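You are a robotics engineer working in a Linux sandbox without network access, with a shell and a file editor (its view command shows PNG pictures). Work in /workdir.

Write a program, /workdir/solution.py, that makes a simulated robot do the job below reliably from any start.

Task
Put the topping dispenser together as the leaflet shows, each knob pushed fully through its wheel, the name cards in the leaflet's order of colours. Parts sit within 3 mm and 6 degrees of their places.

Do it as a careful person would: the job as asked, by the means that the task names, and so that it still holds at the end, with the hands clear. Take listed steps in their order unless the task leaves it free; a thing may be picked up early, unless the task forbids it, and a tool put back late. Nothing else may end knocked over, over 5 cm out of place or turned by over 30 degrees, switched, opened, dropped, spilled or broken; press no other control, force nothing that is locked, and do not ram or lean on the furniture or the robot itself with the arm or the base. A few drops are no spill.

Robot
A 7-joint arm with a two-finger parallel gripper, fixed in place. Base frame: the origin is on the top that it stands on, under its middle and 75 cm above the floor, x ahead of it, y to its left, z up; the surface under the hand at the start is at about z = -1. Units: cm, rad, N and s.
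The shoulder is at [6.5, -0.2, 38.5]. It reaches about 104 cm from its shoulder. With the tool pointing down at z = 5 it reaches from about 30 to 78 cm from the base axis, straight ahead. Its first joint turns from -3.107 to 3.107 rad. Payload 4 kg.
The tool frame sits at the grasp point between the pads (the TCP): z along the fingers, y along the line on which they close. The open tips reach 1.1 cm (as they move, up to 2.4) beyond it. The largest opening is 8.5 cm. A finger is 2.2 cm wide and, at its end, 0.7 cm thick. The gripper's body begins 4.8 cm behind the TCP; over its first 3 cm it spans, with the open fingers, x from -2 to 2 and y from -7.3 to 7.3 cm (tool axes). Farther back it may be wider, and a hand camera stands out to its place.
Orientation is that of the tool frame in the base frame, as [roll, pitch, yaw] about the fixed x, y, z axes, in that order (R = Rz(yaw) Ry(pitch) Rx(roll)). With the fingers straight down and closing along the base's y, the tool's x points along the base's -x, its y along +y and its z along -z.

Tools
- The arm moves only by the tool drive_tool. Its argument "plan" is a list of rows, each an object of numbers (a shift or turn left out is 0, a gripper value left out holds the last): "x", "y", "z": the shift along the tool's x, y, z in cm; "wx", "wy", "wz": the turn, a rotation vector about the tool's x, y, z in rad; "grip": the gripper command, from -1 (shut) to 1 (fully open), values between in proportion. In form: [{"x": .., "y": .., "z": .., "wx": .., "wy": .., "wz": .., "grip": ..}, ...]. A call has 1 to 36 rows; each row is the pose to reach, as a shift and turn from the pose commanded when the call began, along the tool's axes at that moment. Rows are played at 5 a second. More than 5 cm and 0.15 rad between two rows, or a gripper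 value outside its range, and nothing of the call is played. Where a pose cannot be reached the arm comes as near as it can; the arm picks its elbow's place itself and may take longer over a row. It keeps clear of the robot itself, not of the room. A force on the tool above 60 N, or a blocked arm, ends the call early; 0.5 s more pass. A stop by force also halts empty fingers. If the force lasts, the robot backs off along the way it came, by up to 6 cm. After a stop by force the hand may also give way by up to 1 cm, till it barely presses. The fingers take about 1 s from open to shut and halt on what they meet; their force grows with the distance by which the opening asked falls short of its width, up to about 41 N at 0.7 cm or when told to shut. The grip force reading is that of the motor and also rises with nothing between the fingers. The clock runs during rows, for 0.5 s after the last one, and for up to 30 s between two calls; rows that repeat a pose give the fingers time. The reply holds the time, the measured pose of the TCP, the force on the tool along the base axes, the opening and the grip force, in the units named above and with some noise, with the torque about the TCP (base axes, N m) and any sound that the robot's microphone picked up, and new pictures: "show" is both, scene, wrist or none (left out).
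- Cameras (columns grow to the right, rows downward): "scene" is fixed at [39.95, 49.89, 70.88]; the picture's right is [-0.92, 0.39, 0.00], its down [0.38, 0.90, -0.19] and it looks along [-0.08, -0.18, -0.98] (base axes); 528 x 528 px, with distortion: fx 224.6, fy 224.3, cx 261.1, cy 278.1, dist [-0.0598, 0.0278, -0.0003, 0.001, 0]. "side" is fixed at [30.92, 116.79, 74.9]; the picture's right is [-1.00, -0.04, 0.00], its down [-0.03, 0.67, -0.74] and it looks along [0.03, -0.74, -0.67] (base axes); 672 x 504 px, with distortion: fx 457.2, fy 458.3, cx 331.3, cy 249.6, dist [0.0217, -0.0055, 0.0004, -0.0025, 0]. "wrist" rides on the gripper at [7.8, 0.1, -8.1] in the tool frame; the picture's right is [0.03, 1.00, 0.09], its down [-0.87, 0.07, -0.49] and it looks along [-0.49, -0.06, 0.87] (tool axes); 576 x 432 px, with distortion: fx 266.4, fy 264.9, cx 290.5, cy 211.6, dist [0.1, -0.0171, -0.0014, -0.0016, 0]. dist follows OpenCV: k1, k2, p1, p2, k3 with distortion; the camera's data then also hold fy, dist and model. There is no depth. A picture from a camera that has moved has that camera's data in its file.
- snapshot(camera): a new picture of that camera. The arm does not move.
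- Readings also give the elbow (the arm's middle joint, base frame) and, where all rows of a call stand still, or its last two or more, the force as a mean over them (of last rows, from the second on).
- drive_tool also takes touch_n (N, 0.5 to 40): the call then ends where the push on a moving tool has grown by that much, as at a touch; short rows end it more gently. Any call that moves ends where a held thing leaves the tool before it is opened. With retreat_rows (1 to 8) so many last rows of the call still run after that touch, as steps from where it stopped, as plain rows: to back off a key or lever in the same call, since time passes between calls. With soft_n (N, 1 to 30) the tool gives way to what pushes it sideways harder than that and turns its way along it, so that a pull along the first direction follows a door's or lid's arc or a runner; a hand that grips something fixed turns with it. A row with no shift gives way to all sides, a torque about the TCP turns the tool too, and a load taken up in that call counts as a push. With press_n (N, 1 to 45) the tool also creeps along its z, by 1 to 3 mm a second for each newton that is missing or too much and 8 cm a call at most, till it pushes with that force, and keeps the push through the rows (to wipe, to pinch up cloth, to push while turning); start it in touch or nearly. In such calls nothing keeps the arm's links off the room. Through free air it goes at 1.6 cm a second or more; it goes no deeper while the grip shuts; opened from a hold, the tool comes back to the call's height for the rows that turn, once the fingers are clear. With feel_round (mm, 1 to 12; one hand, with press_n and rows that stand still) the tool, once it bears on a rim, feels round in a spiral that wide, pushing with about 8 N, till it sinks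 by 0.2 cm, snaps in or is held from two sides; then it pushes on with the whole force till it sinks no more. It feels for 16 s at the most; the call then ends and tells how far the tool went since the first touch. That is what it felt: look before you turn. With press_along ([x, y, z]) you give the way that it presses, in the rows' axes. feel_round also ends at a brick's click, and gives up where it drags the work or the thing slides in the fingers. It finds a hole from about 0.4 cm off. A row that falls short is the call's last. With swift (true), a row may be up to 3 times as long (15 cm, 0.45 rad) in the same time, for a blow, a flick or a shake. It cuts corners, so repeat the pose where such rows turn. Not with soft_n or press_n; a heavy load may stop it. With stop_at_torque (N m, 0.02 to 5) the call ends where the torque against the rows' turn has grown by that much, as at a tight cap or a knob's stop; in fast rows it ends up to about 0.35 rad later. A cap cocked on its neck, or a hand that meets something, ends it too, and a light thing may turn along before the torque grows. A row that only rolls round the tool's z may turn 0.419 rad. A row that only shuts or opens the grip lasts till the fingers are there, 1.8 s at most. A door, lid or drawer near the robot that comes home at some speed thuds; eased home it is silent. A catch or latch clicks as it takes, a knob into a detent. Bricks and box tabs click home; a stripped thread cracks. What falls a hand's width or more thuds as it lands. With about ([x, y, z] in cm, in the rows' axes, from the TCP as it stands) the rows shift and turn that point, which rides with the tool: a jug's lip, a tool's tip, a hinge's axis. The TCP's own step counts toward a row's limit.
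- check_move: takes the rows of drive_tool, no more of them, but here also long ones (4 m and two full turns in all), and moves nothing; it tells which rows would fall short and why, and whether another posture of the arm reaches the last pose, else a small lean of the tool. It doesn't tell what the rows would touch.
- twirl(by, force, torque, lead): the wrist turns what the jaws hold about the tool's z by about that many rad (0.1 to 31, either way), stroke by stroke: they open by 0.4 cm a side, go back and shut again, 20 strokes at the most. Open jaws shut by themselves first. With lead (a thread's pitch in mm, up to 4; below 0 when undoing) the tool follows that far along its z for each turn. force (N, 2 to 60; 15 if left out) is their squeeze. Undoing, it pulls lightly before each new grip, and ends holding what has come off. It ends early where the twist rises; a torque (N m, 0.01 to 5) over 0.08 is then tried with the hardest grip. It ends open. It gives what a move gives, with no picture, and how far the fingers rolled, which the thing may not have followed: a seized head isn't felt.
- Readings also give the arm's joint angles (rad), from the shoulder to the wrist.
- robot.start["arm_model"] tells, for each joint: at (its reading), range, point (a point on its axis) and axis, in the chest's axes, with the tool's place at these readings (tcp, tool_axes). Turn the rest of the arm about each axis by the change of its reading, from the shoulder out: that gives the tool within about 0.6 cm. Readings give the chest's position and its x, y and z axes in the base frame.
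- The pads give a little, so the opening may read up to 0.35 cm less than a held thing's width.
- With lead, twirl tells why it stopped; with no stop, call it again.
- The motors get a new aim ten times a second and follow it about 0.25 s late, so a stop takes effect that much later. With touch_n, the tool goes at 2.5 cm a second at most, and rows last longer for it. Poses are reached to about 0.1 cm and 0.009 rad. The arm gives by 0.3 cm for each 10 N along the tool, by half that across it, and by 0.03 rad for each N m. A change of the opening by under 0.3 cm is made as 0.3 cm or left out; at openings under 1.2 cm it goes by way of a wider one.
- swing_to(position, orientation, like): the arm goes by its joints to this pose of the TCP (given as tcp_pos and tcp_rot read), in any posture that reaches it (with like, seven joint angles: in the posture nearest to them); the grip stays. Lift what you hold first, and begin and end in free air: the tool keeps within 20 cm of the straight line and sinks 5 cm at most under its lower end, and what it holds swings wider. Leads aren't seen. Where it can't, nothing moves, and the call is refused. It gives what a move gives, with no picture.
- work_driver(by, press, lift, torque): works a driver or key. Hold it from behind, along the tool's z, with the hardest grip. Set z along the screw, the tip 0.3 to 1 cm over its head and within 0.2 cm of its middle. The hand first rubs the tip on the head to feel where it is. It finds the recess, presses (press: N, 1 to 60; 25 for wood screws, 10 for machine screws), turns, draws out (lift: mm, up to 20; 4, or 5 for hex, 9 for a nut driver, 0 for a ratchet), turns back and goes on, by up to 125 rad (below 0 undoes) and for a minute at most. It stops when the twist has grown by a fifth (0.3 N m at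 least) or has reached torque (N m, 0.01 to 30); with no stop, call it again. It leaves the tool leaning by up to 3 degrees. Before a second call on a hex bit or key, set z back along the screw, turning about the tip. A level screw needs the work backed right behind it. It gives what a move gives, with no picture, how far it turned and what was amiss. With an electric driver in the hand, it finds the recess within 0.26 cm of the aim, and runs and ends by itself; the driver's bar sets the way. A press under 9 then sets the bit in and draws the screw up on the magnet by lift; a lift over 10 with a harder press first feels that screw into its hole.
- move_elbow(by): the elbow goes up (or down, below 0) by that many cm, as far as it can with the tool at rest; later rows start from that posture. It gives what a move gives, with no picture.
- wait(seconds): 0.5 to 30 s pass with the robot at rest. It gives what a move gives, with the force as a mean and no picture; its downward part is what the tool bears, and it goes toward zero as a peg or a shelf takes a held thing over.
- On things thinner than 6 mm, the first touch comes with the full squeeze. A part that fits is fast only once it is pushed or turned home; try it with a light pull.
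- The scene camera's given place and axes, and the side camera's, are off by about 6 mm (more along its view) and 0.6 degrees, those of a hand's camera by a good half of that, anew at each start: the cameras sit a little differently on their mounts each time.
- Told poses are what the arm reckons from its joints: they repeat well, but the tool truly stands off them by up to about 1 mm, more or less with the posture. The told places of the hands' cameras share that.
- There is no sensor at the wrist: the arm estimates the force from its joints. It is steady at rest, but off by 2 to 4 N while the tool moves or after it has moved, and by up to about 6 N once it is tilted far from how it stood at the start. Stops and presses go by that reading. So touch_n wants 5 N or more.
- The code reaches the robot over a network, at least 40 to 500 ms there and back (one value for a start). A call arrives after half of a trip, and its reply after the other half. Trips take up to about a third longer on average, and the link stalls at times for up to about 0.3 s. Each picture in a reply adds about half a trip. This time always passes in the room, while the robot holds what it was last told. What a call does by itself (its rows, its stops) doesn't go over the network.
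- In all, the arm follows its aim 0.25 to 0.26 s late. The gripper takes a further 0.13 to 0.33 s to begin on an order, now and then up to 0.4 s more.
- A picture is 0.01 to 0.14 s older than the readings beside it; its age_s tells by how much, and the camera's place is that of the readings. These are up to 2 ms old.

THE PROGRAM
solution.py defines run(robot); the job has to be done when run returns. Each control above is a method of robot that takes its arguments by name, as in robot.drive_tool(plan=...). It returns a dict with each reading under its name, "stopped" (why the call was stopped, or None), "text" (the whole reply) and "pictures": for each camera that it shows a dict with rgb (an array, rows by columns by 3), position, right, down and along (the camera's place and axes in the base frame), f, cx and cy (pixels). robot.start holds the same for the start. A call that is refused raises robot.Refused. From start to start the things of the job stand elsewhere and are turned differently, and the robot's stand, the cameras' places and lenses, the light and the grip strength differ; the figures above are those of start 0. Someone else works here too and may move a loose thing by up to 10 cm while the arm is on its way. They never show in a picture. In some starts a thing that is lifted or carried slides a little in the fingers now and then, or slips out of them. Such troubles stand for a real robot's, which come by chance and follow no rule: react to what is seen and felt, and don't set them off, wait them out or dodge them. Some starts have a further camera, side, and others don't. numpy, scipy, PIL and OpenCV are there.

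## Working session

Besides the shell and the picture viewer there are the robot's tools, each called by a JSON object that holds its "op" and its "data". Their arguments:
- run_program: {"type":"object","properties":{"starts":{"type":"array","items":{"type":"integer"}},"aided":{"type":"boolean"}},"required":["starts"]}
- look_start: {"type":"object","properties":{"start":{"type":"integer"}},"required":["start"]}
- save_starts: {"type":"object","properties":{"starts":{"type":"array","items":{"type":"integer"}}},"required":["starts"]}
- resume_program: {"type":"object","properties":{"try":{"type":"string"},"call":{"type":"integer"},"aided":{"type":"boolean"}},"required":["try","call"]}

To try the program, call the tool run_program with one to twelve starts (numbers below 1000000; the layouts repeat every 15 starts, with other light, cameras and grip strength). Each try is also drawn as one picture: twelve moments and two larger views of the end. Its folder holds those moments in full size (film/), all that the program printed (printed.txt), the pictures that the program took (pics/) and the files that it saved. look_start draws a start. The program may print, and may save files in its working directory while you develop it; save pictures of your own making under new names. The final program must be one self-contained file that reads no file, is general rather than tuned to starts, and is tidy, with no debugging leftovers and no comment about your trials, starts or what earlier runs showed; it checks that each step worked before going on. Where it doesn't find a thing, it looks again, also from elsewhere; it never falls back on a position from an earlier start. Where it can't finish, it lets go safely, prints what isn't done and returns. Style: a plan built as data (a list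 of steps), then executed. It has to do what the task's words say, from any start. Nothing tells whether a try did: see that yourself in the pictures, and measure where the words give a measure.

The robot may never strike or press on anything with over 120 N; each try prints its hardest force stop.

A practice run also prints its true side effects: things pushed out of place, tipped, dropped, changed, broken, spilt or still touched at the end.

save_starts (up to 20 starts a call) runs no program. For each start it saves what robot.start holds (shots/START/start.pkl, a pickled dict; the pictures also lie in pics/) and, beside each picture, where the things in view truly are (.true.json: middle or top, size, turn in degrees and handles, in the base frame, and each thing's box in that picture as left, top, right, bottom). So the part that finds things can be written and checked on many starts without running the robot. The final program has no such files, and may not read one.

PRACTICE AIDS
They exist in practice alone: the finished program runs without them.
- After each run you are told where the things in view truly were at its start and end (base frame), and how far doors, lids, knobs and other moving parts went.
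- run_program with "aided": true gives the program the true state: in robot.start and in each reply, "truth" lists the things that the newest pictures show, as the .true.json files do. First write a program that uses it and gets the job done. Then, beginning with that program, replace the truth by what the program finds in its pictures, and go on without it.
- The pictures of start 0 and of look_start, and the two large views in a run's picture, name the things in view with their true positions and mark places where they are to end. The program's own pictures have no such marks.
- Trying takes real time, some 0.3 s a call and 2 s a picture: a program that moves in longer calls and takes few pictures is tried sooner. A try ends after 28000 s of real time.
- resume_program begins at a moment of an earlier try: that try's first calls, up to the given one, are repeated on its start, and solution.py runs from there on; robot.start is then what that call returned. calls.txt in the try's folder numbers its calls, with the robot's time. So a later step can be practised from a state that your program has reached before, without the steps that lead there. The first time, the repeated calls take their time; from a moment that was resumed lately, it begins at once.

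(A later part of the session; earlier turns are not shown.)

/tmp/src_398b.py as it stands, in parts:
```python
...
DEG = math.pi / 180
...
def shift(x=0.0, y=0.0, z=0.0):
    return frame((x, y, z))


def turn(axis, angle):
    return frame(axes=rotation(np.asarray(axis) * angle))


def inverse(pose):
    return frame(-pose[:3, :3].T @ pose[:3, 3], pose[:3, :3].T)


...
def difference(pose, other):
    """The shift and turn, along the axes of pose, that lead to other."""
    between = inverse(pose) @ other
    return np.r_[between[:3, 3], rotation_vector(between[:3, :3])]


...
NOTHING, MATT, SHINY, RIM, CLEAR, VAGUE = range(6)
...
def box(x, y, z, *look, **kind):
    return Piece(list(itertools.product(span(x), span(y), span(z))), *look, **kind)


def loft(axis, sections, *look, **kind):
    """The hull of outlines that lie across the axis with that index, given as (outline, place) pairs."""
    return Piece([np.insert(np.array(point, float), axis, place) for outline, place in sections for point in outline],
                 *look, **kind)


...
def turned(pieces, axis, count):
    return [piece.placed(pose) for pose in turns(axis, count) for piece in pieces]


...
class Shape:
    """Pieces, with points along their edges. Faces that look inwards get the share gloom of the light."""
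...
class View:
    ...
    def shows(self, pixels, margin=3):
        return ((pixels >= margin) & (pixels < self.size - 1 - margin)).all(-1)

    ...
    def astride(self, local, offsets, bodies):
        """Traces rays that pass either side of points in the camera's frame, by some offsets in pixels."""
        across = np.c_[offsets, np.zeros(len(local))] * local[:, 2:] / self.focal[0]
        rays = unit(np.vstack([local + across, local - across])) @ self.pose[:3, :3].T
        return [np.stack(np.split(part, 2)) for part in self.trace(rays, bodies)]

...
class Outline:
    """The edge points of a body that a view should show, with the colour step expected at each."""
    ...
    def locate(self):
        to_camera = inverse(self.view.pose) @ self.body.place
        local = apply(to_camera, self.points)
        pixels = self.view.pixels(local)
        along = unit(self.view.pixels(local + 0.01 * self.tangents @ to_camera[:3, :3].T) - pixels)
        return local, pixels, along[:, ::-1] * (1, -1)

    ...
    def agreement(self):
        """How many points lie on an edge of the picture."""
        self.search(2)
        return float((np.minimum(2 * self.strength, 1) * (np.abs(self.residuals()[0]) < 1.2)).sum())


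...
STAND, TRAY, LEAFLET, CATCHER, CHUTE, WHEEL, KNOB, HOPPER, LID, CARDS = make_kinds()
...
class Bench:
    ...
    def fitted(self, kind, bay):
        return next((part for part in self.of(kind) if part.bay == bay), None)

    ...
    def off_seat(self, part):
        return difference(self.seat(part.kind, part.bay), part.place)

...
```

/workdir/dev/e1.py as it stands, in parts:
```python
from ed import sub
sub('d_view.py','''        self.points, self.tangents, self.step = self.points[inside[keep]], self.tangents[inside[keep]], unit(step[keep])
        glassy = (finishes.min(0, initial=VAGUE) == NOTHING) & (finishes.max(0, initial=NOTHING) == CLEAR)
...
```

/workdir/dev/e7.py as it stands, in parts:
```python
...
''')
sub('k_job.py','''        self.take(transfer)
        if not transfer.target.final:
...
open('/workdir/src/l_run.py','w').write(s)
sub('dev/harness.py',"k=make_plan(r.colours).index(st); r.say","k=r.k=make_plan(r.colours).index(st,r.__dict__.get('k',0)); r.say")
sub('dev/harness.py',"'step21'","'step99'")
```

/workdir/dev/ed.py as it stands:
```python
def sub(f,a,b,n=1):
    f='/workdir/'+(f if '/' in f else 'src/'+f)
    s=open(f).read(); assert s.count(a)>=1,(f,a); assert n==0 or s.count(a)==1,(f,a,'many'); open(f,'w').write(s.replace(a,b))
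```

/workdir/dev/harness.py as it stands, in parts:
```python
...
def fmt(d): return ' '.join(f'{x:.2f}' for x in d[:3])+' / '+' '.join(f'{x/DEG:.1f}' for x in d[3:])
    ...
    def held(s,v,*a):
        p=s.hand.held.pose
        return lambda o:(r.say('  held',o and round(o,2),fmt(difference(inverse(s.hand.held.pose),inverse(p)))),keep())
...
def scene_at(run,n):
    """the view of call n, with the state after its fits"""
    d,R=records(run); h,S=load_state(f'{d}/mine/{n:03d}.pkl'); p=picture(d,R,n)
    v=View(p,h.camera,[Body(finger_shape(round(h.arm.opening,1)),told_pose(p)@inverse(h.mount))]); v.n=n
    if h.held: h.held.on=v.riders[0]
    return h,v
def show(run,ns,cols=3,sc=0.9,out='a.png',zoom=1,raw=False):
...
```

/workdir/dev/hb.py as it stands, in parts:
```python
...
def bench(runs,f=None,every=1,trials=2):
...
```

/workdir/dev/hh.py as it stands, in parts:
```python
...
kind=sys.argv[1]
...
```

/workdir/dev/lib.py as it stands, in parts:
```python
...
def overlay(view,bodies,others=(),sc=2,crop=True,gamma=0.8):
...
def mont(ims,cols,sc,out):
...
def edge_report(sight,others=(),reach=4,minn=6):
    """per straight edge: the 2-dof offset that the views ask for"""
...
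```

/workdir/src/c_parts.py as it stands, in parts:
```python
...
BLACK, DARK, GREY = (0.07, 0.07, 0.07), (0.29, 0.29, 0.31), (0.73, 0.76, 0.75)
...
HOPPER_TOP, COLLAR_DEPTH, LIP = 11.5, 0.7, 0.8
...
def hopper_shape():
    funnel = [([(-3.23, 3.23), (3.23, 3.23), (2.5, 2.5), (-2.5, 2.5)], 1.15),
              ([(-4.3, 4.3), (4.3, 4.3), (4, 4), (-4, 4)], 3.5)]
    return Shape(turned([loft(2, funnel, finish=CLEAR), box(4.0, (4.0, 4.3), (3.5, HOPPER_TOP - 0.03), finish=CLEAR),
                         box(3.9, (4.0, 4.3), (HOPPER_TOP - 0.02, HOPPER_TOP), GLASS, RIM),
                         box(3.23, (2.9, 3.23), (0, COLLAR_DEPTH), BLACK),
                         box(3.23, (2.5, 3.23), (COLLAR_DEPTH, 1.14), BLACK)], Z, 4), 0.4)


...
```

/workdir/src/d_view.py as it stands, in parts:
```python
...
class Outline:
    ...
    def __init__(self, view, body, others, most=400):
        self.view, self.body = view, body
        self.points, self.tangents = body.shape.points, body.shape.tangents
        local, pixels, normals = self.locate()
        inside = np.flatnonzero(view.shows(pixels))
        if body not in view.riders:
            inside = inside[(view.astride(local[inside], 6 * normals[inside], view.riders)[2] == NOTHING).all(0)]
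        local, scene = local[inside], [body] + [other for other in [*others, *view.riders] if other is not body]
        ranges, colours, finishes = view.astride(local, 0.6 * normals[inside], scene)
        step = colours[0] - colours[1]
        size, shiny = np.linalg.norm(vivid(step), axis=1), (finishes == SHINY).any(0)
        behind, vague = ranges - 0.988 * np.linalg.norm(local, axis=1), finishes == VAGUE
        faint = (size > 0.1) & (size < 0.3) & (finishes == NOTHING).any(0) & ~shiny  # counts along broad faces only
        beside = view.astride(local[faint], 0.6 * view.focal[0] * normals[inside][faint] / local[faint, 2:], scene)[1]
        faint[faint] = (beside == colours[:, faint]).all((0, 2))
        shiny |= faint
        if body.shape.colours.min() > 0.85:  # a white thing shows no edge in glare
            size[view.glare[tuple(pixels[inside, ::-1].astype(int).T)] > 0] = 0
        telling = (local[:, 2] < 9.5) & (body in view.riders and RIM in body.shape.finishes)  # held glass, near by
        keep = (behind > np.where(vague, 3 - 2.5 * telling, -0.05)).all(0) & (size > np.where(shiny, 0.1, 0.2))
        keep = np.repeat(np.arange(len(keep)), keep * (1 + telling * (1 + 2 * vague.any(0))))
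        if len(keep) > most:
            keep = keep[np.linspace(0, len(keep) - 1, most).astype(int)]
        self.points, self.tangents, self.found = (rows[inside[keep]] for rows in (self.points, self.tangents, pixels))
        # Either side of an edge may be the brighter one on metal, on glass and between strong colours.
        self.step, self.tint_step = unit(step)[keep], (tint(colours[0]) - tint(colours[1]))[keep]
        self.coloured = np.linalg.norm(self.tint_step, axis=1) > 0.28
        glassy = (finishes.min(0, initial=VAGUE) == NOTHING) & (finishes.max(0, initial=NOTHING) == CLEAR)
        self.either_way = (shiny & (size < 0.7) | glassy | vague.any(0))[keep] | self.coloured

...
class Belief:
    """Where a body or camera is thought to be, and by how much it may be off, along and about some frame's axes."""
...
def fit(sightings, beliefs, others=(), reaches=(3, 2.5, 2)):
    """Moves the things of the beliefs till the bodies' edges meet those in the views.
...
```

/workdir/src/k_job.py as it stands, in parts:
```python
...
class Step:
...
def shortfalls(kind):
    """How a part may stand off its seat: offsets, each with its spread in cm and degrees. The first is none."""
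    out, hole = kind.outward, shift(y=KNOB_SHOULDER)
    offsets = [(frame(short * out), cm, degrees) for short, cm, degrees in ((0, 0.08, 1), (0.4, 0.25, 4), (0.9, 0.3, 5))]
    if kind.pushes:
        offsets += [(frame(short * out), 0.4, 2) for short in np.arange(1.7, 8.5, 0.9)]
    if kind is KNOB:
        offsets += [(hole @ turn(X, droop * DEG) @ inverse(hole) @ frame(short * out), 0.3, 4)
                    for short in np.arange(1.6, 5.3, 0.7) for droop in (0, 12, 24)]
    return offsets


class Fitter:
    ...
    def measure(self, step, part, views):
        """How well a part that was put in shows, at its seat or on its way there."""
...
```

View /workdir/v/a.png

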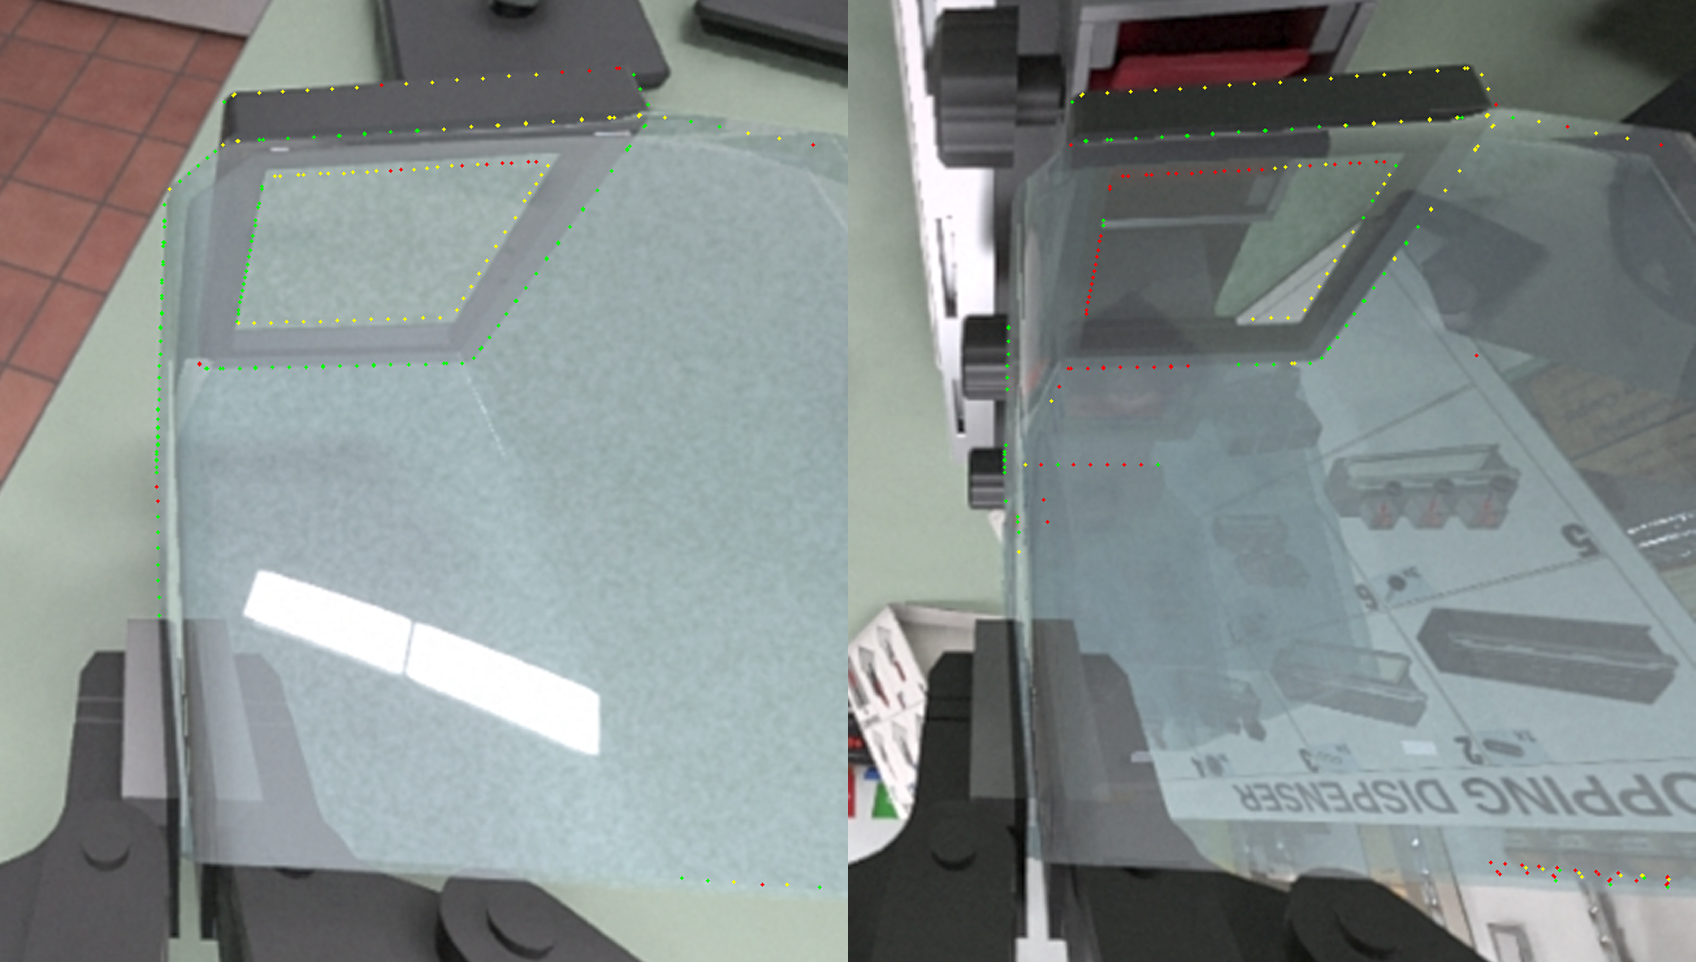

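```bash
cd /workdir/dev; sed -n 98,122p ../src/c_parts.py; grep -n "COLLAR_DEPTH *[,=]" ../src/c_parts.py | head -3; python - <<'E'
from harness import *
h,v=scene_at('046_start38',605); P=h.bench.parts; b=h.held
o=Outline(v,b,P); o.points,o.tangents=b.shape.points,b.shape.tangents
local,px,n=o.locate(); k=np.flatnonzero((o.points[:,2]>9.95)&v.shows(px)&(px[:,1]>360))[:200]
r,c,f=v.astride(local[k],0.6*n[k],[b,v.riders[0]])
for i in range(0,len(k),3): print(o.points[k[i]],px[k[i]].round(),round(np.linalg.norm(local[k[i]]),1),r[:,i].round(1),f[:,i],(c[0,i]-c[1,i]).round(2))
S=[]
for run,ns in {'046_start38':(514,538,565,587,605),'046_start45':(550,572,595),'046_start57':(565,587,611),'046_start58':(513,536,570),'046_start59':(547,569,591),'046_start60':(527,551,574),'044_start55':(543,565),'044_start52':(499,523,545)}.items():
    for n in ns:
        h,v=scene_at(run,n); S.append((v,h.held))
edge_report(S,minn=40)
E
```

```text
    return 1.1 + math.sqrt(32.66 - (opening / 2 - 0.62) ** 2) - math.sqrt(32.66 - (4.25 - 0.62) ** 2)


def fingers(opening):
    tip, half = tip_reach(opening), opening / 2
    pad = [(x * side, tip - z) for side in (-1, 1) for x, z in ((1.1, 3.75), (1.1, 0.45), (0.65, 0))]
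    back = [(half + 0.65, tip - 0.4), (half + 1.35, tip - 1.1), (half + 1.35, tip - 4), (half + 0.65, tip - 4)]
    link = [(half - 0.1, tip - 3.8), (half + 1.4, tip - 3.8), (half + 3.1, tip - 4.6), (6.3 + half / 4.25, -7.5),
            (6.3 + half / 4.25, -9.5), (0.3, -9.5)]
    return mirrored([prism(pad, 1, (half, half + 0.65), (0.2, 0.2, 0.2)), prism(back, 0, 1.1, finish=VAGUE),
                     prism(link, 0, 2, finish=VAGUE)], Y) + [box(2, 4, (-11, -4.8), finish=VAGUE)]


@functools.lru_cache(maxsize=None)
def finger_shape(opening):
    return Shape(fingers(opening), 0.25)


@functools.lru_cache(maxsize=None)
def hand_shape(opening):
    """The fingers, the gripper's body, its cameras and the wrist."""
    return Shape([Piece(piece.corners) for piece in fingers(opening)]
                 + [prism(polygon(4.0, 8), 2, (-16, -8.8)), prism(polygon(5.0, 8), 2, (-35, -16)),
                    box((3, 10.3), 1.8, (-12.5, -8.3)), box((3.5, 8), 4.6, (-17.5, -14.3)),
                    box((-5.6, -2.9), 2, (-12.6, -8.3))], 1.2)
15:HOPPER_TOP, COLLAR_DEPTH, LIP = 11.5, 0.7, 0.8
69:                         box(3.23, (2.5, 3.23), (COLLAR_DEPTH, 1.14), BLACK)], Z, 4), 0.4)
[-4.    4.15 11.47] [334. 366.] 7.0 [7.2 7.2] [5 5] [0.23 0.29 0.29]
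[-3.    4.   11.47] [378. 368.] 7.3 [7.4 7.4] [5 5] [0. 0. 0.]
[-1.8   4.   11.47] [435. 371.] 7.7 [7.7 7.7] [5 5] [0. 0. 0.]
[-0.6   4.   11.47] [495. 375.] 8.2 [1000. 1000.] [4 4] [0. 0. 0.]
[ 0.6   4.   11.47] [558. 379.] 8.9 [1000. 1000.] [4 4] [0. 0. 0.]
[-3.    4.3  11.47] [382. 368.] 7.0 [7.4 7.4] [5 5] [0. 0. 0.]
[-1.8   4.3  11.47] [441. 372.] 7.4 [7.8 7.8] [5 5] [0. 0. 0.]
[-0.6   4.3  11.47] [504. 376.] 7.9 [1000. 1000.] [4 4] [0. 0. 0.]
[ 0.6   4.3  11.47] [570. 380.] 8.6 [1000. 1000.] [4 4] [0. 0. 0.]
[-3.315  4.    11.48 ] [364. 368.] 7.3 [7.3 7.3] [5 5] [0. 0. 0.]
[-2.145  4.    11.48 ] [418. 371.] 7.6 [7.6 7.6] [5 5] [0. 0. 0.]
[-0.975  4.    11.48 ] [476. 374.] 8.0 [8.1 8. ] [5 5] [0. 0. 0.]
[ 0.195  4.    11.48 ] [536. 378.] 8.6 [1000. 1000.] [4 4] [0. 0. 0.]
[-3.705  4.    11.5  ] [347. 368.] 7.2 [7.2 7.2] [5 5] [0.23 0.29 0.29]
[-2.535  4.    11.5  ] [400. 371.] 7.4 [7.5 7.4] [5 5] [0.23 0.29 0.29]
[-1.365  4.    11.5  ] [457. 374.] 7.9 [7.9 7.9] [5 5] [0.23 0.29 0.29]
[-0.195  4.    11.5  ] [516. 378.] 8.4 [1000. 1000.] [4 0] [-0.17 -0.17 -0.12]
[-3.705  4.3   11.48 ] [348. 367.] 6.9 [7.2 7.2] [5 5] [0. 0. 0.]
[-2.535  4.3   11.48 ] [404. 370.] 7.2 [7.5 7.5] [5 5] [0. 0. 0.]
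[-1.365  4.3   11.48 ] [464. 374.] 7.6 [8.  7.9] [5 5] [0. 0. 0.]
[-0.195  4.3   11.48 ] [526. 378.] 8.2 [1000. 1000.] [4 4] [0. 0. 0.]
[-3.705  4.3   11.5  ] [349. 368.] 6.9 [7.2 7.2] [5 5] [0.23 0.29 0.29]
[-2.535  4.3   11.5  ] [405. 371.] 7.2 [7.5 7.5] [5 5] [0.23 0.29 0.29]
[-1.365  4.3   11.5  ] [464. 375.] 7.6 [7.9 7.9] [5 5] [0.23 0.29 0.29]
[-0.195  4.3   11.5  ] [527. 379.] 8.2 [1000. 1000.] [4 0] [-0.17 -0.17 -0.12]
[-4.15 -4.   11.47] [316. 362.] 15.1 [7.2 7.2] [5 5] [0. 0. 0.]
[-4.   -3.   11.47] [320. 362.] 14.2 [7.2 7.2] [5 5] [0. 0. 0.]
[-4.   -1.8  11.47] [321. 363.] 13.0 [7.2 7.2] [5 5] [0. 0. 0.]
[-4.   -0.6  11.47] [322. 363.] 11.8 [7.2 7.2] [5 5] [0. 0. 0.]
[-4.    0.6  11.47] [324. 363.] 10.6 [8.9 9. ] [5 5] [0. 0. 0.]
[-4.    1.8  11.47] [327. 364.] 9.4 [8.1 8.2] [5 5] [0. 0. 0.]
[-4.    3.   11.47] [330. 365.] 8.2 [7.3 7.4] [5 5] [0. 0. 0.]
[-4.3  -3.8  11.47] [313. 362.] 14.9 [7.2 7.2] [5 5] [0. 0. 0.]
[-4.3  -2.6  11.47] [313. 362.] 13.7 [7.2 7.2] [5 5] [0. 0. 0.]
[-4.3  -1.4  11.47] [314. 362.] 12.5 [7.2 7.2] [5 5] [0. 0. 0.]
[-4.3  -0.2  11.47] [315. 363.] 11.3 [7.2 7.2] [5 5] [0. 0. 0.]
[-4.3   1.   11.47] [316. 363.] 10.1 [7.2 7.2] [5 5] [0. 0. 0.]
[-4.3   2.2  11.47] [317. 364.] 8.9 [7.2 7.2] [5 5] [0. 0. 0.]
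[-4.3   3.4  11.47] [319. 365.] 7.7 [7.2 7.2] [5 5] [0. 0. 0.]
[-4.15 -3.9  11.48] [316. 362.] 15.0 [7.2 7.2] [5 5] [0. 0. 0.]
[-4.    -2.925 11.48 ] [320. 362.] 14.1 [7.2 7.2] [5 5] [0. 0. 0.]
[-4.    -1.755 11.48 ] [321. 363.] 12.9 [7.2 7.2] [5 5] [0. 0. 0.]
[-4.    -0.585 11.48 ] [323. 363.] 11.7 [7.2 7.2] [5 5] [0. 0. 0.]
[-4.     0.585 11.48 ] [324. 364.] 10.6 [8.9 9. ] [5 5] [0. 0. 0.]
[-4.     1.755 11.48 ] [327. 364.] 9.4 [8.1 8.2] [5 5] [0. 0. 0.]
[-4.     2.925 11.48 ] [330. 365.] 8.2 [7.3 7.4] [5 5] [0. 0. 0.]
[-4.15 -3.9  11.5 ] [316. 363.] 15.0 [7.2 7.2] [5 5] [0. 0. 0.]
[-4.    -2.925 11.5  ] [320. 363.] 14.1 [7.2 7.2] [5 5] [0. 0. 0.]
[-4.    -1.755 11.5  ] [321. 363.] 12.9 [7.2 7.2] [5 5] [0. 0. 0.]
[-4.    -0.585 11.5  ] [323. 364.] 11.7 [7.2 7.2] [5 5] [0. 0. 0.]
[-4.     0.585 11.5  ] [324. 364.] 10.6 [8.9 9. ] [5 5] [0. 0. 0.]
[-4.     1.755 11.5  ] [327. 365.] 9.4 [8.1 8.3] [5 5] [0. 0. 0.]
[-4.     2.925 11.5  ] [330. 366.] 8.2 [7.3 7.4] [5 5] [0. 0. 0.]
[-4.3   -3.705 11.48 ] [313. 362.] 14.8 [7.2 7.2] [5 5] [0. 0. 0.]
[-4.3   -2.535 11.48 ] [313. 362.] 13.7 [7.2 7.2] [5 5] [0. 0. 0.]
[-4.3   -1.365 11.48 ] [314. 363.] 12.5 [7.2 7.2] [5 5] [0. 0. 0.]
[-4.3   -0.195 11.48 ] [315. 363.] 11.3 [7.2 7.2] [5 5] [0. 0. 0.]
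[-4.3    0.975 11.48 ] [316. 364.] 10.2 [7.2 7.2] [5 5] [0. 0. 0.]
[-4.3    2.145 11.48 ] [317. 364.] 9.0 [7.2 7.2] [5 5] [0. 0. 0.]
[-4.3    3.315 11.48 ] [319. 365.] 7.8 [7.2 7.2] [5 5] [0. 0. 0.]
[-4.3   -3.315 11.5  ] [313. 363.] 14.5 [7.2 7.2] [5 5] [0. 0. 0.]
[-4.3   -2.145 11.5  ] [314. 363.] 13.3 [7.2 7.2] [5 5] [0. 0. 0.]
[-4.3   -0.975 11.5  ] [314. 363.] 12.1 [7.2 7.2] [5 5] [0. 0. 0.]
[-4.3    0.195 11.5  ] [315. 364.] 10.9 [7.2 7.2] [5 5] [0. 0. 0.]
[-4.3    1.365 11.5  ] [316. 365.] 9.8 [7.2 7.2] [5 5] [0. 0. 0.]
[-4.3    2.535 11.5  ] [318. 365.] 8.6 [7.2 7.2] [5 5] [0. 0. 0.]
[-4.3    3.705 11.5  ] [320. 366.] 7.4 [7.2 7.2] [5 5] [0. 0. 0.]
[0. 0. 1.] [-4.3 -4.   0. ] n 62 -> [-4.29 -3.97 -0.02] sd [0.01 0.02 0.5 ]
[0. 0. 1.] [-4.3  4.   0. ] n 147 -> [-4.19  4.09 -0.43] sd [0.02 0.03 0.36]
[0. 0. 1.] [-4.  -4.3  0. ] n 171 -> [-3.93 -4.29  0.03] sd [0.03 0.01 0.4 ]
[0. 0. 1.] [-4.   4.3  0. ] n 63 -> [-4.13  4.19 -0.06] sd [0.03 0.01 0.47]
[0. 0. 1.] [-3.23 -3.23  0.  ] n 68 -> [-3.19 -3.19 -0.01] sd [0.03 0.02 0.5 ]
[0. 0. 1.] [-3.23  3.23  0.  ] n 72 -> [-3.21  3.2  -0.02] sd [0.02 0.03 0.5 ]
[0. 0. 1.] [ 3.23 -3.23  0.  ] n 60 -> [ 3.18 -3.17  0.01] sd [0.02 0.02 0.5 ]
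[0. 0. 1.] [ 4.  -4.3  0. ] n 122 -> [ 3.91 -4.29  0.11] sd [0.03 0.01 0.42]
[0. 0. 1.] [ 4.3 -4.   0. ] n 74 -> [ 4.31 -3.88  0.02] sd [0.01 0.05 0.47]
[0. 0. 1.] [4.3 4.  0. ] n 127 -> [ 4.26  4.03 -0.08] sd [0.01 0.02 0.27]
[0. 1. 0.] [-4.3  0.   3.5] n 413 -> [-4.29  0.19  3.24] sd [0.01 0.43 0.04]
[0. 1. 0.] [-4.3   0.   11.47] n 170 -> [-4.31  0.08 11.5 ] sd [0.01 0.32 0.01]
[0. 1. 0.] [-4.3   0.   11.48] n 202 -> [-4.31  0.1  11.49] sd [0.   0.28 0.01]
[0. 1. 0.] [-4.3  0.  11.5] n 199 -> [-4.31  0.11 11.49] sd [0.   0.28 0.01]
[0. 1. 0.] [-4.    0.   11.47] n 149 -> [-4.01  0.16 11.51] sd [0.   0.32 0.01]
[0. 1. 0.] [-4.    0.   11.48] n 211 -> [-4.01  0.24 11.51] sd [0.   0.25 0.  ]
[0. 1. 0.] [-4.   0.  11.5] n 216 -> [-4.01  0.25 11.51] sd [0.   0.25 0.  ]
[0. 1. 0.] [-3.23  0.    0.  ] n 139 -> [-3.22 -0.01 -0.  ] sd [0.07 0.49 0.27]
[0. 1. 0.] [-3.23  0.    1.14] n 254 -> [-3.18 -0.08  1.17] sd [0.02 0.42 0.04]
[0. 1. 0.] [-3.23  0.    1.15] n 200 -> [-3.18 -0.06  1.18] sd [0.02 0.44 0.04]
[0. 1. 0.] [-2.5  0.   0.7] n 135 -> [-2.38 -0.02  0.93] sd [0.04 0.46 0.09]
[0. 1. 0.] [-2.5   0.    1.14] n 196 -> [-2.5   0.03  1.2 ] sd [0.01 0.47 0.02]
[0. 1. 0.] [-2.5   0.    1.15] n 211 -> [-2.5   0.05  1.2 ] sd [0.01 0.47 0.02]
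[0. 1. 0.] [2.5 0.  0.7] n 123 -> [ 2.49 -0.13  0.73] sd [0.03 0.48 0.07]
[0. 1. 0.] [2.5  0.   1.14] n 217 -> [2.51 0.13 1.19] sd [0.01 0.48 0.02]
[0. 1. 0.] [2.5  0.   1.15] n 233 -> [2.51 0.14 1.19] sd [0.01 0.48 0.02]
[0. 1. 0.] [3.23 0.   0.  ] n 67 -> [ 3.2   0.01 -0.03] sd [0.11 0.48 0.46]
[0. 1. 0.] [3.23 0.   1.14] n 293 -> [ 3.23 -0.36  1.11] sd [0.01 0.35 0.02]
[0. 1. 0.] [3.23 0.   1.15] n 231 -> [ 3.23 -0.32  1.11] sd [0.01 0.38 0.03]
[0. 1. 0.] [ 4.    0.   11.47] n 87 -> [ 4.   -0.01 11.49] sd [0.01 0.44 0.01]
[0. 1. 0.] [ 4.    0.   11.48] n 118 -> [ 4.   -0.34 11.5 ] sd [0.   0.37 0.01]
[0. 1. 0.] [ 4.   0.  11.5] n 128 -> [ 4.   -0.27 11.5 ] sd [0.   0.33 0.01]
[0. 1. 0.] [4.3 0.  3.5] n 329 -> [ 4.31 -0.1   3.33] sd [0.01 0.4  0.04]
[0. 1. 0.] [ 4.3   0.   11.47] n 97 -> [ 4.31 -0.02 11.51] sd [0.01 0.46 0.03]
[0. 1. 0.] [ 4.3   0.   11.48] n 110 -> [ 4.31 -0.12 11.5 ] sd [0.   0.44 0.01]
[0. 1. 0.] [ 4.3  0.  11.5] n 111 -> [ 4.31 -0.12 11.5 ] sd [0.   0.4  0.01]
[1. 0. 0.] [ 0.  -4.3  3.5] n 543 -> [-0.08 -4.29  3.24] sd [0.32 0.01 0.03]
[1. 0. 0.] [ 0.   -4.3  11.47] n 165 -> [-0.03 -4.32 11.52] sd [0.44 0.01 0.02]
[1. 0. 0.] [ 0.   -4.3  11.48] n 177 -> [ 0.03 -4.32 11.51] sd [0.37 0.01 0.02]
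[1. 0. 0.] [ 0.  -4.3 11.5] n 177 -> [ 0.03 -4.32 11.51] sd [0.37 0.01 0.02]
[1. 0. 0.] [ 0.  -4.   3.5] n 58 -> [ 0.05 -4.01  3.45] sd [0.48 0.09 0.42]
[1. 0. 0.] [ 0.   -4.   11.47] n 112 -> [-0.   -3.99 11.48] sd [0.45 0.01 0.02]
[1. 0. 0.] [ 0.   -4.   11.48] n 144 -> [ 0.14 -4.01 11.51] sd [0.32 0.01 0.01]
[1. 0. 0.] [ 0.  -4.  11.5] n 143 -> [ 0.22 -4.01 11.51] sd [0.32 0.   0.01]
[1. 0. 0.] [ 0.   -3.23  0.  ] n 120 -> [ 0.   -3.17 -0.2 ] sd [0.45 0.05 0.21]
[1. 0. 0.] [ 0.   -3.23  1.14] n 164 -> [-0.1  -3.22  1.13] sd [0.47 0.01 0.01]
[1. 0. 0.] [ 0.   -3.23  1.15] n 127 -> [-0.08 -3.22  1.13] sd [0.48 0.01 0.02]
[1. 0. 0.] [ 0.  -2.5  0.7] n 46 -> [-0.   -2.44  0.81] sd [0.5  0.09 0.18]
[1. 0. 0.] [ 0.   -2.5   1.14] n 238 -> [-0.09 -2.51  1.23] sd [0.48 0.01 0.02]
[1. 0. 0.] [ 0.   -2.5   1.15] n 258 -> [-0.11 -2.5   1.23] sd [0.48 0.01 0.02]
[1. 0. 0.] [0.  2.5 0.7] n 195 -> [0.05 2.42 0.86] sd [0.47 0.03 0.07]
[1. 0. 0.] [0.   2.5  1.14] n 169 -> [-0.1   2.52  1.16] sd [0.39 0.01 0.01]
[1. 0. 0.] [0.   2.5  1.15] n 183 -> [-0.16  2.52  1.16] sd [0.38 0.01 0.01]
[1. 0. 0.] [0.   3.23 0.  ] n 67 -> [-0.14  3.22  0.03] sd [0.29 0.03 0.04]
[1. 0. 0.] [0.   3.23 1.14] n 364 -> [0.37 3.2  1.12] sd [0.25 0.   0.01]
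[1. 0. 0.] [0.   3.23 1.15] n 291 -> [0.35 3.2  1.12] sd [0.26 0.   0.01]
[1. 0. 0.] [ 0.    4.   11.47] n 128 -> [-0.15  4.01 11.5 ] sd [0.38 0.01 0.01]
[1. 0. 0.] [ 0.    4.   11.48] n 209 -> [-0.2   4.01 11.5 ] sd [0.23 0.01 0.01]
[1. 0. 0.] [ 0.   4.  11.5] n 222 -> [-0.23  4.01 11.5 ] sd [0.19 0.01 0.  ]
[1. 0. 0.] [0.  4.3 3.5] n 155 -> [-0.05  4.31  3.31] sd [0.46 0.01 0.07]
[1. 0. 0.] [ 0.    4.3  11.47] n 78 -> [-0.08  4.31 11.49] sd [0.47 0.01 0.01]
[1. 0. 0.] [ 0.    4.3  11.48] n 102 -> [-0.26  4.31 11.5 ] sd [0.34 0.01 0.01]
[1. 0. 0.] [ 0.   4.3 11.5] n 112 -> [-0.29  4.31 11.5 ] sd [0.28 0.   0.01]
```

```bash
cd /workdir/dev; python - <<'E'
from ed import sub
sub('d_view.py','np.where(vague, 3 - 2.5 * telling, -0.05)','np.where(vague & ~telling, 3, -0.05)')
sub('c_parts.py','''    funnel = [([(-3.23, 3.23), (3.23, 3.23), (2.5, 2.5), (-2.5, 2.5)], 1.15),
              ([(-4.3, 4.3), (4.3, 4.3), (4, 4), (-4, 4)], 3.5)]
    return Shape(turned([loft(2, funnel, finish=CLEAR), box(4.0, (4.0, 4.3), (3.5, HOPPER_TOP - 0.03), finish=CLEAR),''','''    funnel = [([(-3.21, 3.21), (3.21, 3.21), (2.55, 2.55), (-2.55, 2.55)], 1.13),
              ([(-4.3, 4.3), (4.3, 4.3), (4, 4), (-4, 4)], 3.2)]
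    return Shape(turned([loft(2, funnel, finish=CLEAR), box(4.0, (4.0, 4.3), (3.2, HOPPER_TOP - 0.03), finish=CLEAR),''')
sub('c_parts.py','''box(3.23, (2.9, 3.23), (0, COLLAR_DEPTH), BLACK),''','''box(3.2, (2.9, 3.2), (0, COLLAR_DEPTH), BLACK),''')
sub('c_parts.py','''box(3.23, (2.5, 3.23), (COLLAR_DEPTH, 1.14), BLACK)''','''box(3.2, (2.5, 3.2), (COLLAR_DEPTH, 1.2), BLACK)''')
E
(python hh.py hopper 046_start3 046_start4 046_start57 046_start6 > /tmp/h1 &  python hh.py hopper 044_start38 044_start52 044_start53 > /tmp/h2; wait); cat /tmp/h1 /tmp/h2; python - <<'E' | grep -v "11\.[45]" | grep -v "^\[0. 0. 1"
from harness import *
S=[]
for run,ns in {'046_start38':(514,538,565,587,605),'046_start45':(550,572,595),'046_start57':(565,587,611),'046_start58':(513,536,570),'046_start59':(547,569,591),'046_start60':(527,551,574),'044_start55':(543,565),'044_start52':(499,523,545)}.items():
    for n in ns:
        h,v=scene_at(run,n); S.append((v,h.held)); fit([(v,h.held)],[Belief(h.held,0.1,1)],h.bench.parts)
edge_report(S,minn=60)
E
```

```text
046_start38 | 514 .79>.78 z-.02>-.02 d.03 | 521 .73>.68 z-.03>-.03 d.03
046_start38 | 538 .84>.80 z-.02>-.02 d.03
046_start38 | 565 .68>.70 z-.02>-.02 d.01 | 572 .73>.83 z-.01>-.01 d.02
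046_start38 | 587 .73>.57 z-.01>.03 d.04 | 592 .77>.55 z-.01>.03 d.06
046_start38 | 605 .65>.73 z-.14>-.00 d.14 | 613 .56>.52 z-.66>-.03 d.71 | 615 .53>.55 z-.94>-.03 d1.09 | 617 .58>.57 z-.97>-.03 d1.09
046_start45 | 550 .69>.65 z.02>.02 d.04 | 557 .72>.76 z.03>.03 d.06
046_start45 | 572 .64>.63 z.03>.05 d.07 | 579 .73>.72 z.05>.06 d.05 | 581 .74>.72 z.06>.06 d.04
046_start45 | 595 .66>.70 z.03>.04 d.04 | 602 .58>.60 z.05>.04 d.01
046_start57 | 565 .69>.64 z-.03>-.03 d.03 | 572 .75>.75 z-.04>-.04 d.05
046_start57 | 587 .78>.71 z.00>.01 d.03 | 594 .74>.71 z.00>.00 d.01
046_start57 | 611 .74>.71 z.01>.01 d.03 | 618 .71>.71 z.02>.02 d.04 | 620 .70>.70 z.03>.03 d.05
046_start60 | 527 .77>.74 z.02>.02 d.01 | 534 .70>.69 z-.49>-.50 d.02 | 536 .78>.75 z-.50>-.50 d.01
046_start60 | 551 .74>.72 z-.00>-.00 d.01 | 558 .69>.70 z-.35>-.36 d.03 | 560 .75>.79 z-.35>-.36 d.03
046_start60 | 574 .78>.80 z.03>.03 d.02 | 581 .63>.66 z.04>.03 d.01
044_start38 | 864 .80>.79 z-.02>-.02 d.01 | 871 .77>.76 z-.03>-.03 d.01
044_start38 | 1473 .58>.72 z-.11>-.02 d.09 | 1481 .53>.53 z-.66>-.03 d.69 | 1483 .56>.56 z-.84>-.03 d.92 | 1485 .58>.54 z-.87>-.02 d.95
044_start52 | 499 .73>.66 z-.00>.01 d.04 | 506 .68>.62 z.02>.03 d.02
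044_start52 | 523 .78>.73 z-.00>-.00 d.03 | 530 .72>.70 z-.00>-.00 d.02
044_start52 | 545 .78>.81 z-.03>-.03 d.07 | 552 .65>.73 z-.66>-.67 d.04 | 554 .74>.81 z-.66>-.67 d.05 | 558 .71>.78 z-1.01>-1.03 d.08
044_start53 | 523 .68>.65 z-.47>-.48 d.05 | 530 .80>.81 z-.48>-.48 d.02
044_start53 | 546 .67>.64 z-.01>.07 d.19 | 553 .75>.73 z-.24>-.28 d.10 | 555 .78>.77 z-.24>-.28 d.10
044_start53 | 572 .69>.66 z.03>.05 d.06 | 579 .73>.78 z.06>.06 d.06
[0. 1. 0.] [-4.3  0.   3.2] n 427 -> [-4.29  0.2   3.17] sd [0.01 0.42 0.04]
[0. 1. 0.] [-3.21  0.    1.13] n 194 -> [-3.21 -0.03  1.11] sd [0.02 0.43 0.04]
[0. 1. 0.] [-3.2  0.   0. ] n 135 -> [-3.23 -0.01 -0.05] sd [0.06 0.49 0.26]
[0. 1. 0.] [-2.5  0.   0.7] n 136 -> [-2.5  -0.09  0.67] sd [0.04 0.45 0.09]
[0. 1. 0.] [-2.5  0.   1.2] n 140 -> [-2.5   0.09  1.1 ] sd [0.02 0.48 0.08]
[0. 1. 0.] [2.5 0.  0.7] n 123 -> [ 2.49 -0.06  0.69] sd [0.03 0.48 0.06]
[0. 1. 0.] [2.5 0.  1.2] n 142 -> [ 2.48 -0.01  1.07] sd [0.02 0.49 0.08]
[0. 1. 0.] [3.2 0.  0. ] n 67 -> [ 3.22 -0.   -0.01] sd [0.11 0.48 0.46]
[0. 1. 0.] [3.21 0.   1.13] n 234 -> [3.21 0.05 1.09] sd [0.01 0.44 0.02]
[0. 1. 0.] [4.  0.  3.2] n 78 -> [3.97 0.08 3.08] sd [0.11 0.47 0.46]
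[0. 1. 0.] [4.3 0.  3.2] n 329 -> [ 4.3  -0.14  3.23] sd [0.01 0.4  0.04]
[1. 0. 0.] [ 0.  -4.3  3.2] n 565 -> [ 0.16 -4.29  3.13] sd [0.29 0.01 0.03]
[1. 0. 0.] [ 0.  -4.   3.2] n 72 -> [-0.11 -4.03  3.17] sd [0.47 0.1  0.38]
[1. 0. 0.] [ 0.   -3.21  1.13] n 118 -> [ 0.02 -3.22  1.08] sd [0.49 0.01 0.03]
[1. 0. 0.] [ 0.  -3.2  0. ] n 119 -> [ 0.04 -3.23 -0.04] sd [0.46 0.06 0.21]
[1. 0. 0.] [ 0.  -2.5  1.2] n 206 -> [-0.01 -2.5   1.17] sd [0.48 0.01 0.06]
[1. 0. 0.] [0.  2.5 0.7] n 197 -> [0.06 2.5  0.65] sd [0.46 0.03 0.07]
[1. 0. 0.] [0.  2.5 1.2] n 89 -> [-0.12  2.51  1.14] sd [0.39 0.02 0.03]
[1. 0. 0.] [0.  3.2 0. ] n 69 -> [-0.14  3.24  0.05] sd [0.31 0.03 0.04]
[1. 0. 0.] [0.   3.21 1.13] n 293 -> [0.18 3.2  1.12] sd [0.25 0.   0.01]
[1. 0. 0.] [0.  4.3 3.2] n 154 -> [-0.04  4.29  3.19] sd [0.47 0.01 0.07]
```

```bash
cd /workdir/dev; python - <<'E'
from ed import sub
sub('c_parts.py','(-3.21, 3.21), (3.21, 3.21), (2.55, 2.55), (-2.55, 2.55)], 1.13)','(-3.22, 3.22), (3.22, 3.22), (2.55, 2.55), (-2.55, 2.55)], 1.1)')
sub('c_parts.py','''box(3.2, (2.9, 3.2), (0, COLLAR_DEPTH), BLACK),''','''box(3.23, (2.9, 3.23), (0, COLLAR_DEPTH), BLACK),''')
sub('c_parts.py','''box(3.2, (2.5, 3.2), (COLLAR_DEPTH, 1.2), BLACK)''','''box(3.23, (2.5, 3.23), (COLLAR_DEPTH, 1.13), BLACK)''')
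E
python - <<'E'
from harness import *
ims=[]
for r,n in (('046_start38',587),('044_start53',546),('046_start57',565),('044_start52',499),('046_start45',572),('046_start38',605)):
    h,v=scene_at(r,n); P=h.bench.parts; ref=h.held.pose
    print(fit([(v,h.held)],[Belief(h.held,0.1,1)],P),fmt(difference(inverse(ref),inverse(h.held.pose))))
    ims.append(overlay(v,[h.held],P,sc=1,crop=False))
mont(ims,3,1,'a.png')
E
```

```text
0.7699327172153805 -0.05 -0.01 0.02 / 0.1 0.1 -0.0
0.7750353890372517 0.04 0.06 -0.10 / 0.5 -0.0 0.2
0.7059284216919306 0.02 0.02 -0.03 / -0.0 0.1 -0.1
0.7082504727126306 -0.01 0.00 0.05 / -0.1 0.1 -0.0
0.7073354446633533 -0.03 -0.00 0.09 / -0.3 0.1 0.0
0.6825846758121266 0.03 0.00 -0.04 / 0.2 -0.0 0.0
```

View /workdir/v/a.png

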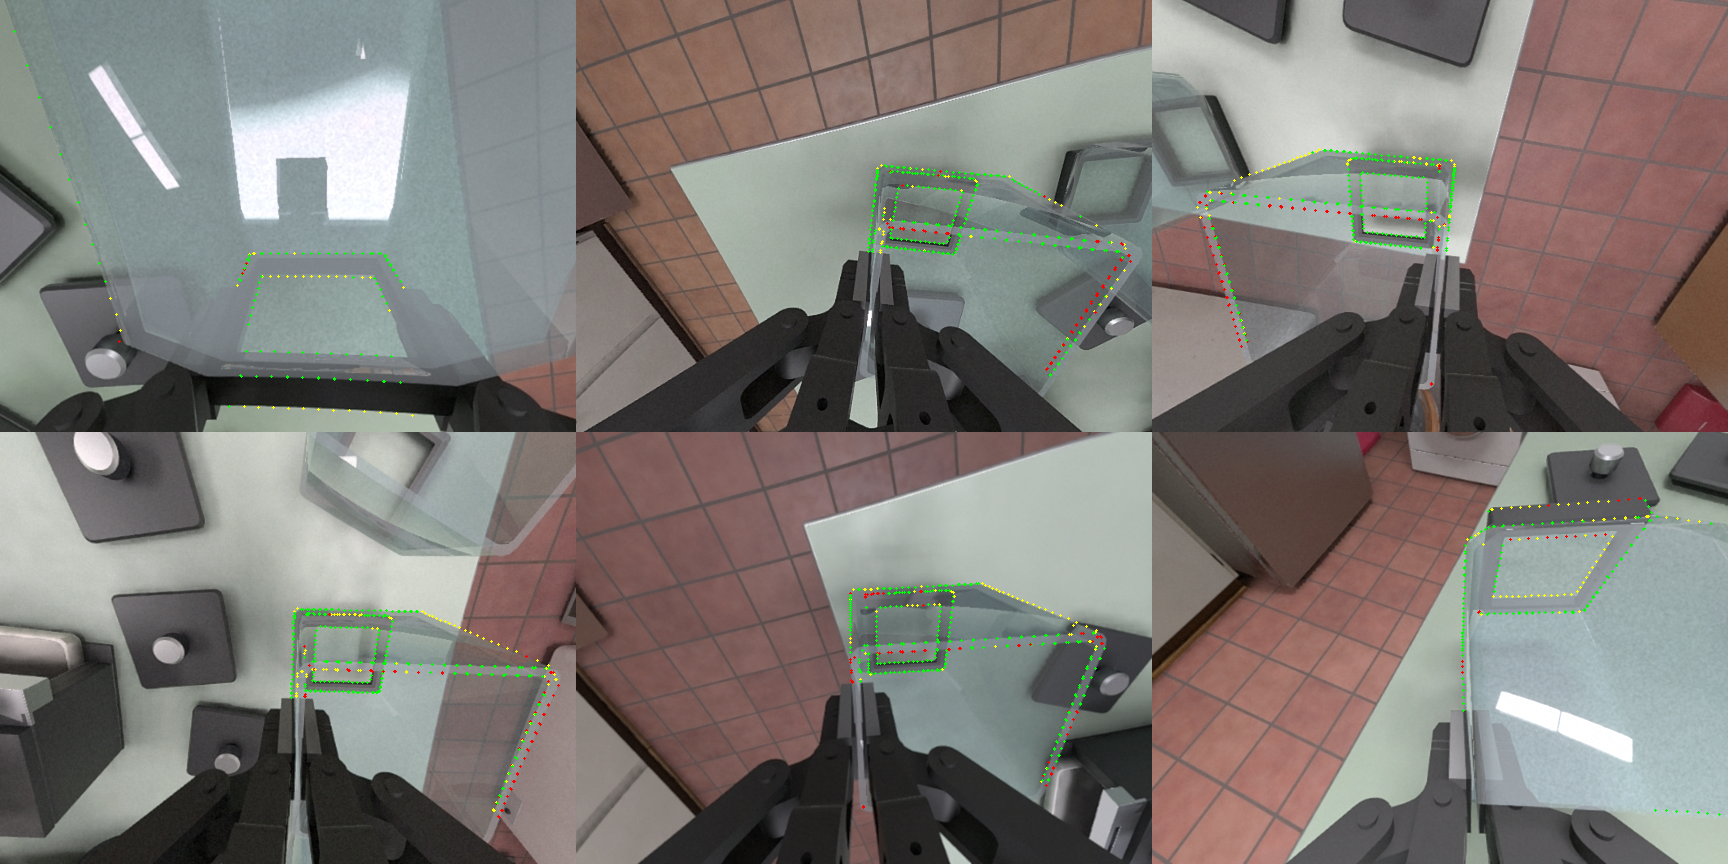

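```bash
cd /workdir/dev; python - <<'E'
from ed import sub
sub('k_job.py','''    if kind is KNOB:
        offsets +=''','''    if kind in (HOPPER, LID):  # caught on the host's rim at one side
        lean = turn(Y, (7 if kind is HOPPER else -5) * DEG)
        offsets += [(side @ shift(aside, 0, 0.4) @ lean @ inverse(side), 0.3, 2)
                    for side in kind.twins for aside in (0.5, 1.2)]
    if kind is KNOB:
        offsets +=''')
E
(python hh.py hopper 046_start3 046_start6 > /tmp/h1 &  python hh.py hopper 044_start38 044_start53 > /tmp/h2; wait); cat /tmp/h1 /tmp/h2; python - <<'E'
from harness import *
run='046_start38'
h,v=scene_at(run,625); B=h.bench; F=Fitter(h); p=B.fitted(HOPPER,-1)
V=[]
for n in (622,625,627,630):
    _,v=scene_at(run,n); v.camera=h.camera; V.append(v)
    if len(V)>1:
        t=time.time(); print(n,F.measure(Step(HOPPER,-1),p,V),fmt(B.off_seat(p)),p.middle,time.time()-t)
E
```

```text
046_start38 | 514 .79>.82 z-.02>-.03 d.04 | 521 .73>.72 z-.03>-.03 d.02
046_start38 | 538 .84>.82 z-.02>-.02 d.03
046_start38 | 565 .68>.72 z-.02>-.02 d.01 | 572 .73>.83 z-.01>-.02 d.03
046_start38 | 587 .73>.75 z-.01>.06 d.08 | 592 .77>.73 z-.01>.07 d.08
046_start38 | 605 .65>.66 z-.14>-.02 d.12 | 613 .56>.53 z-.66>-.70 d.09 | 615 .53>.51 z-.94>-.72 d.30 | 617 .58>.57 z-.97>-.73 d.27
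046_start60 | 527 .77>.75 z.02>.02 d.01 | 534 .70>.70 z-.49>-.49 d.03 | 536 .78>.75 z-.50>-.49 d.01
046_start60 | 551 .74>.73 z-.00>-.01 d.00 | 558 .69>.72 z-.35>-.35 d.03 | 560 .75>.80 z-.35>-.36 d.02
046_start60 | 574 .78>.81 z.03>.02 d.01 | 581 .63>.68 z.04>.03 d.01
044_start38 | 864 .80>.80 z-.02>-.02 d.02 | 871 .77>.76 z-.03>-.03 d.02
044_start38 | 1473 .58>.65 z-.11>-.01 d.10 | 1481 .53>.59 z-.66>-.72 d.13 | 1483 .56>.55 z-.84>-.77 d.12 | 1485 .58>.50 z-.87>-.88 d.05
044_start53 | 523 .68>.66 z-.47>-.48 d.04 | 530 .80>.82 z-.48>-.48 d.03
044_start53 | 546 .67>.66 z-.01>.07 d.18 | 553 .75>.75 z-.24>-.27 d.08 | 555 .78>.80 z-.24>-.27 d.07
044_start53 | 572 .69>.72 z.03>.04 d.02 | 579 .73>.80 z.06>.06 d.04
625 0.7526333250247176 -0.64 0.07 0.29 / 0.1 -7.3 -0.2 [28.901 14.648 18.784] 2.94236421585083
627 0.7489475952945512 -0.57 0.06 0.33 / 0.1 -7.5 -0.6 [28.891 14.666 18.816] 4.643115758895874
630 0.7641544487158197 -0.58 0.07 0.32 / 0.1 -7.4 -0.6 [28.886 14.658 18.81 ] 5.0886311531066895
```

```bash
cd /workdir/dev; python - <<'E'
from ed import sub
sub('dev/harness.py',"    if h.held: h.held.on=v.riders[0]\n","    if h.held: h.held.on=v.riders[0]; v.riders.append(h.held)\n")
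E
python - <<'E'
from harness import *
h,v=scene_at('046_start38',605); ref=h.held.pose; P=h.bench.parts
h.held.pose=ref@shift(z=0.12)
print(fit([(v,h.held)],[Belief(h.held,0.1,1)],P),fmt(difference(inverse(ref),inverse(h.held.pose))))
a=overlay(v,[h.held],P,sc=2,crop=False)
ref=h.held.pose
h,v=scene_at('046_start38',613); c=overlay(v,[h.held],h.bench.parts,sc=2,crop=False)
o=Outline(v,h.held,h.bench.parts); print(o.agreement()/(len(o.points)+10),len(o.points))
h.held.pose=ref
b=overlay(v,[h.held],h.bench.parts,sc=2,crop=False)
o=Outline(v,h.held,h.bench.parts); print(o.agreement()/(len(o.points)+10),len(o.points))
mont([x[80:820,560:] for x in (a,b,c)],3,1,'a.png')
E
```

```text
0.6669761297249173 0.11 0.01 -0.02 / 0.1 -0.6 -0.0
0.5405377588408521 381
0.4468915949930678 338
```

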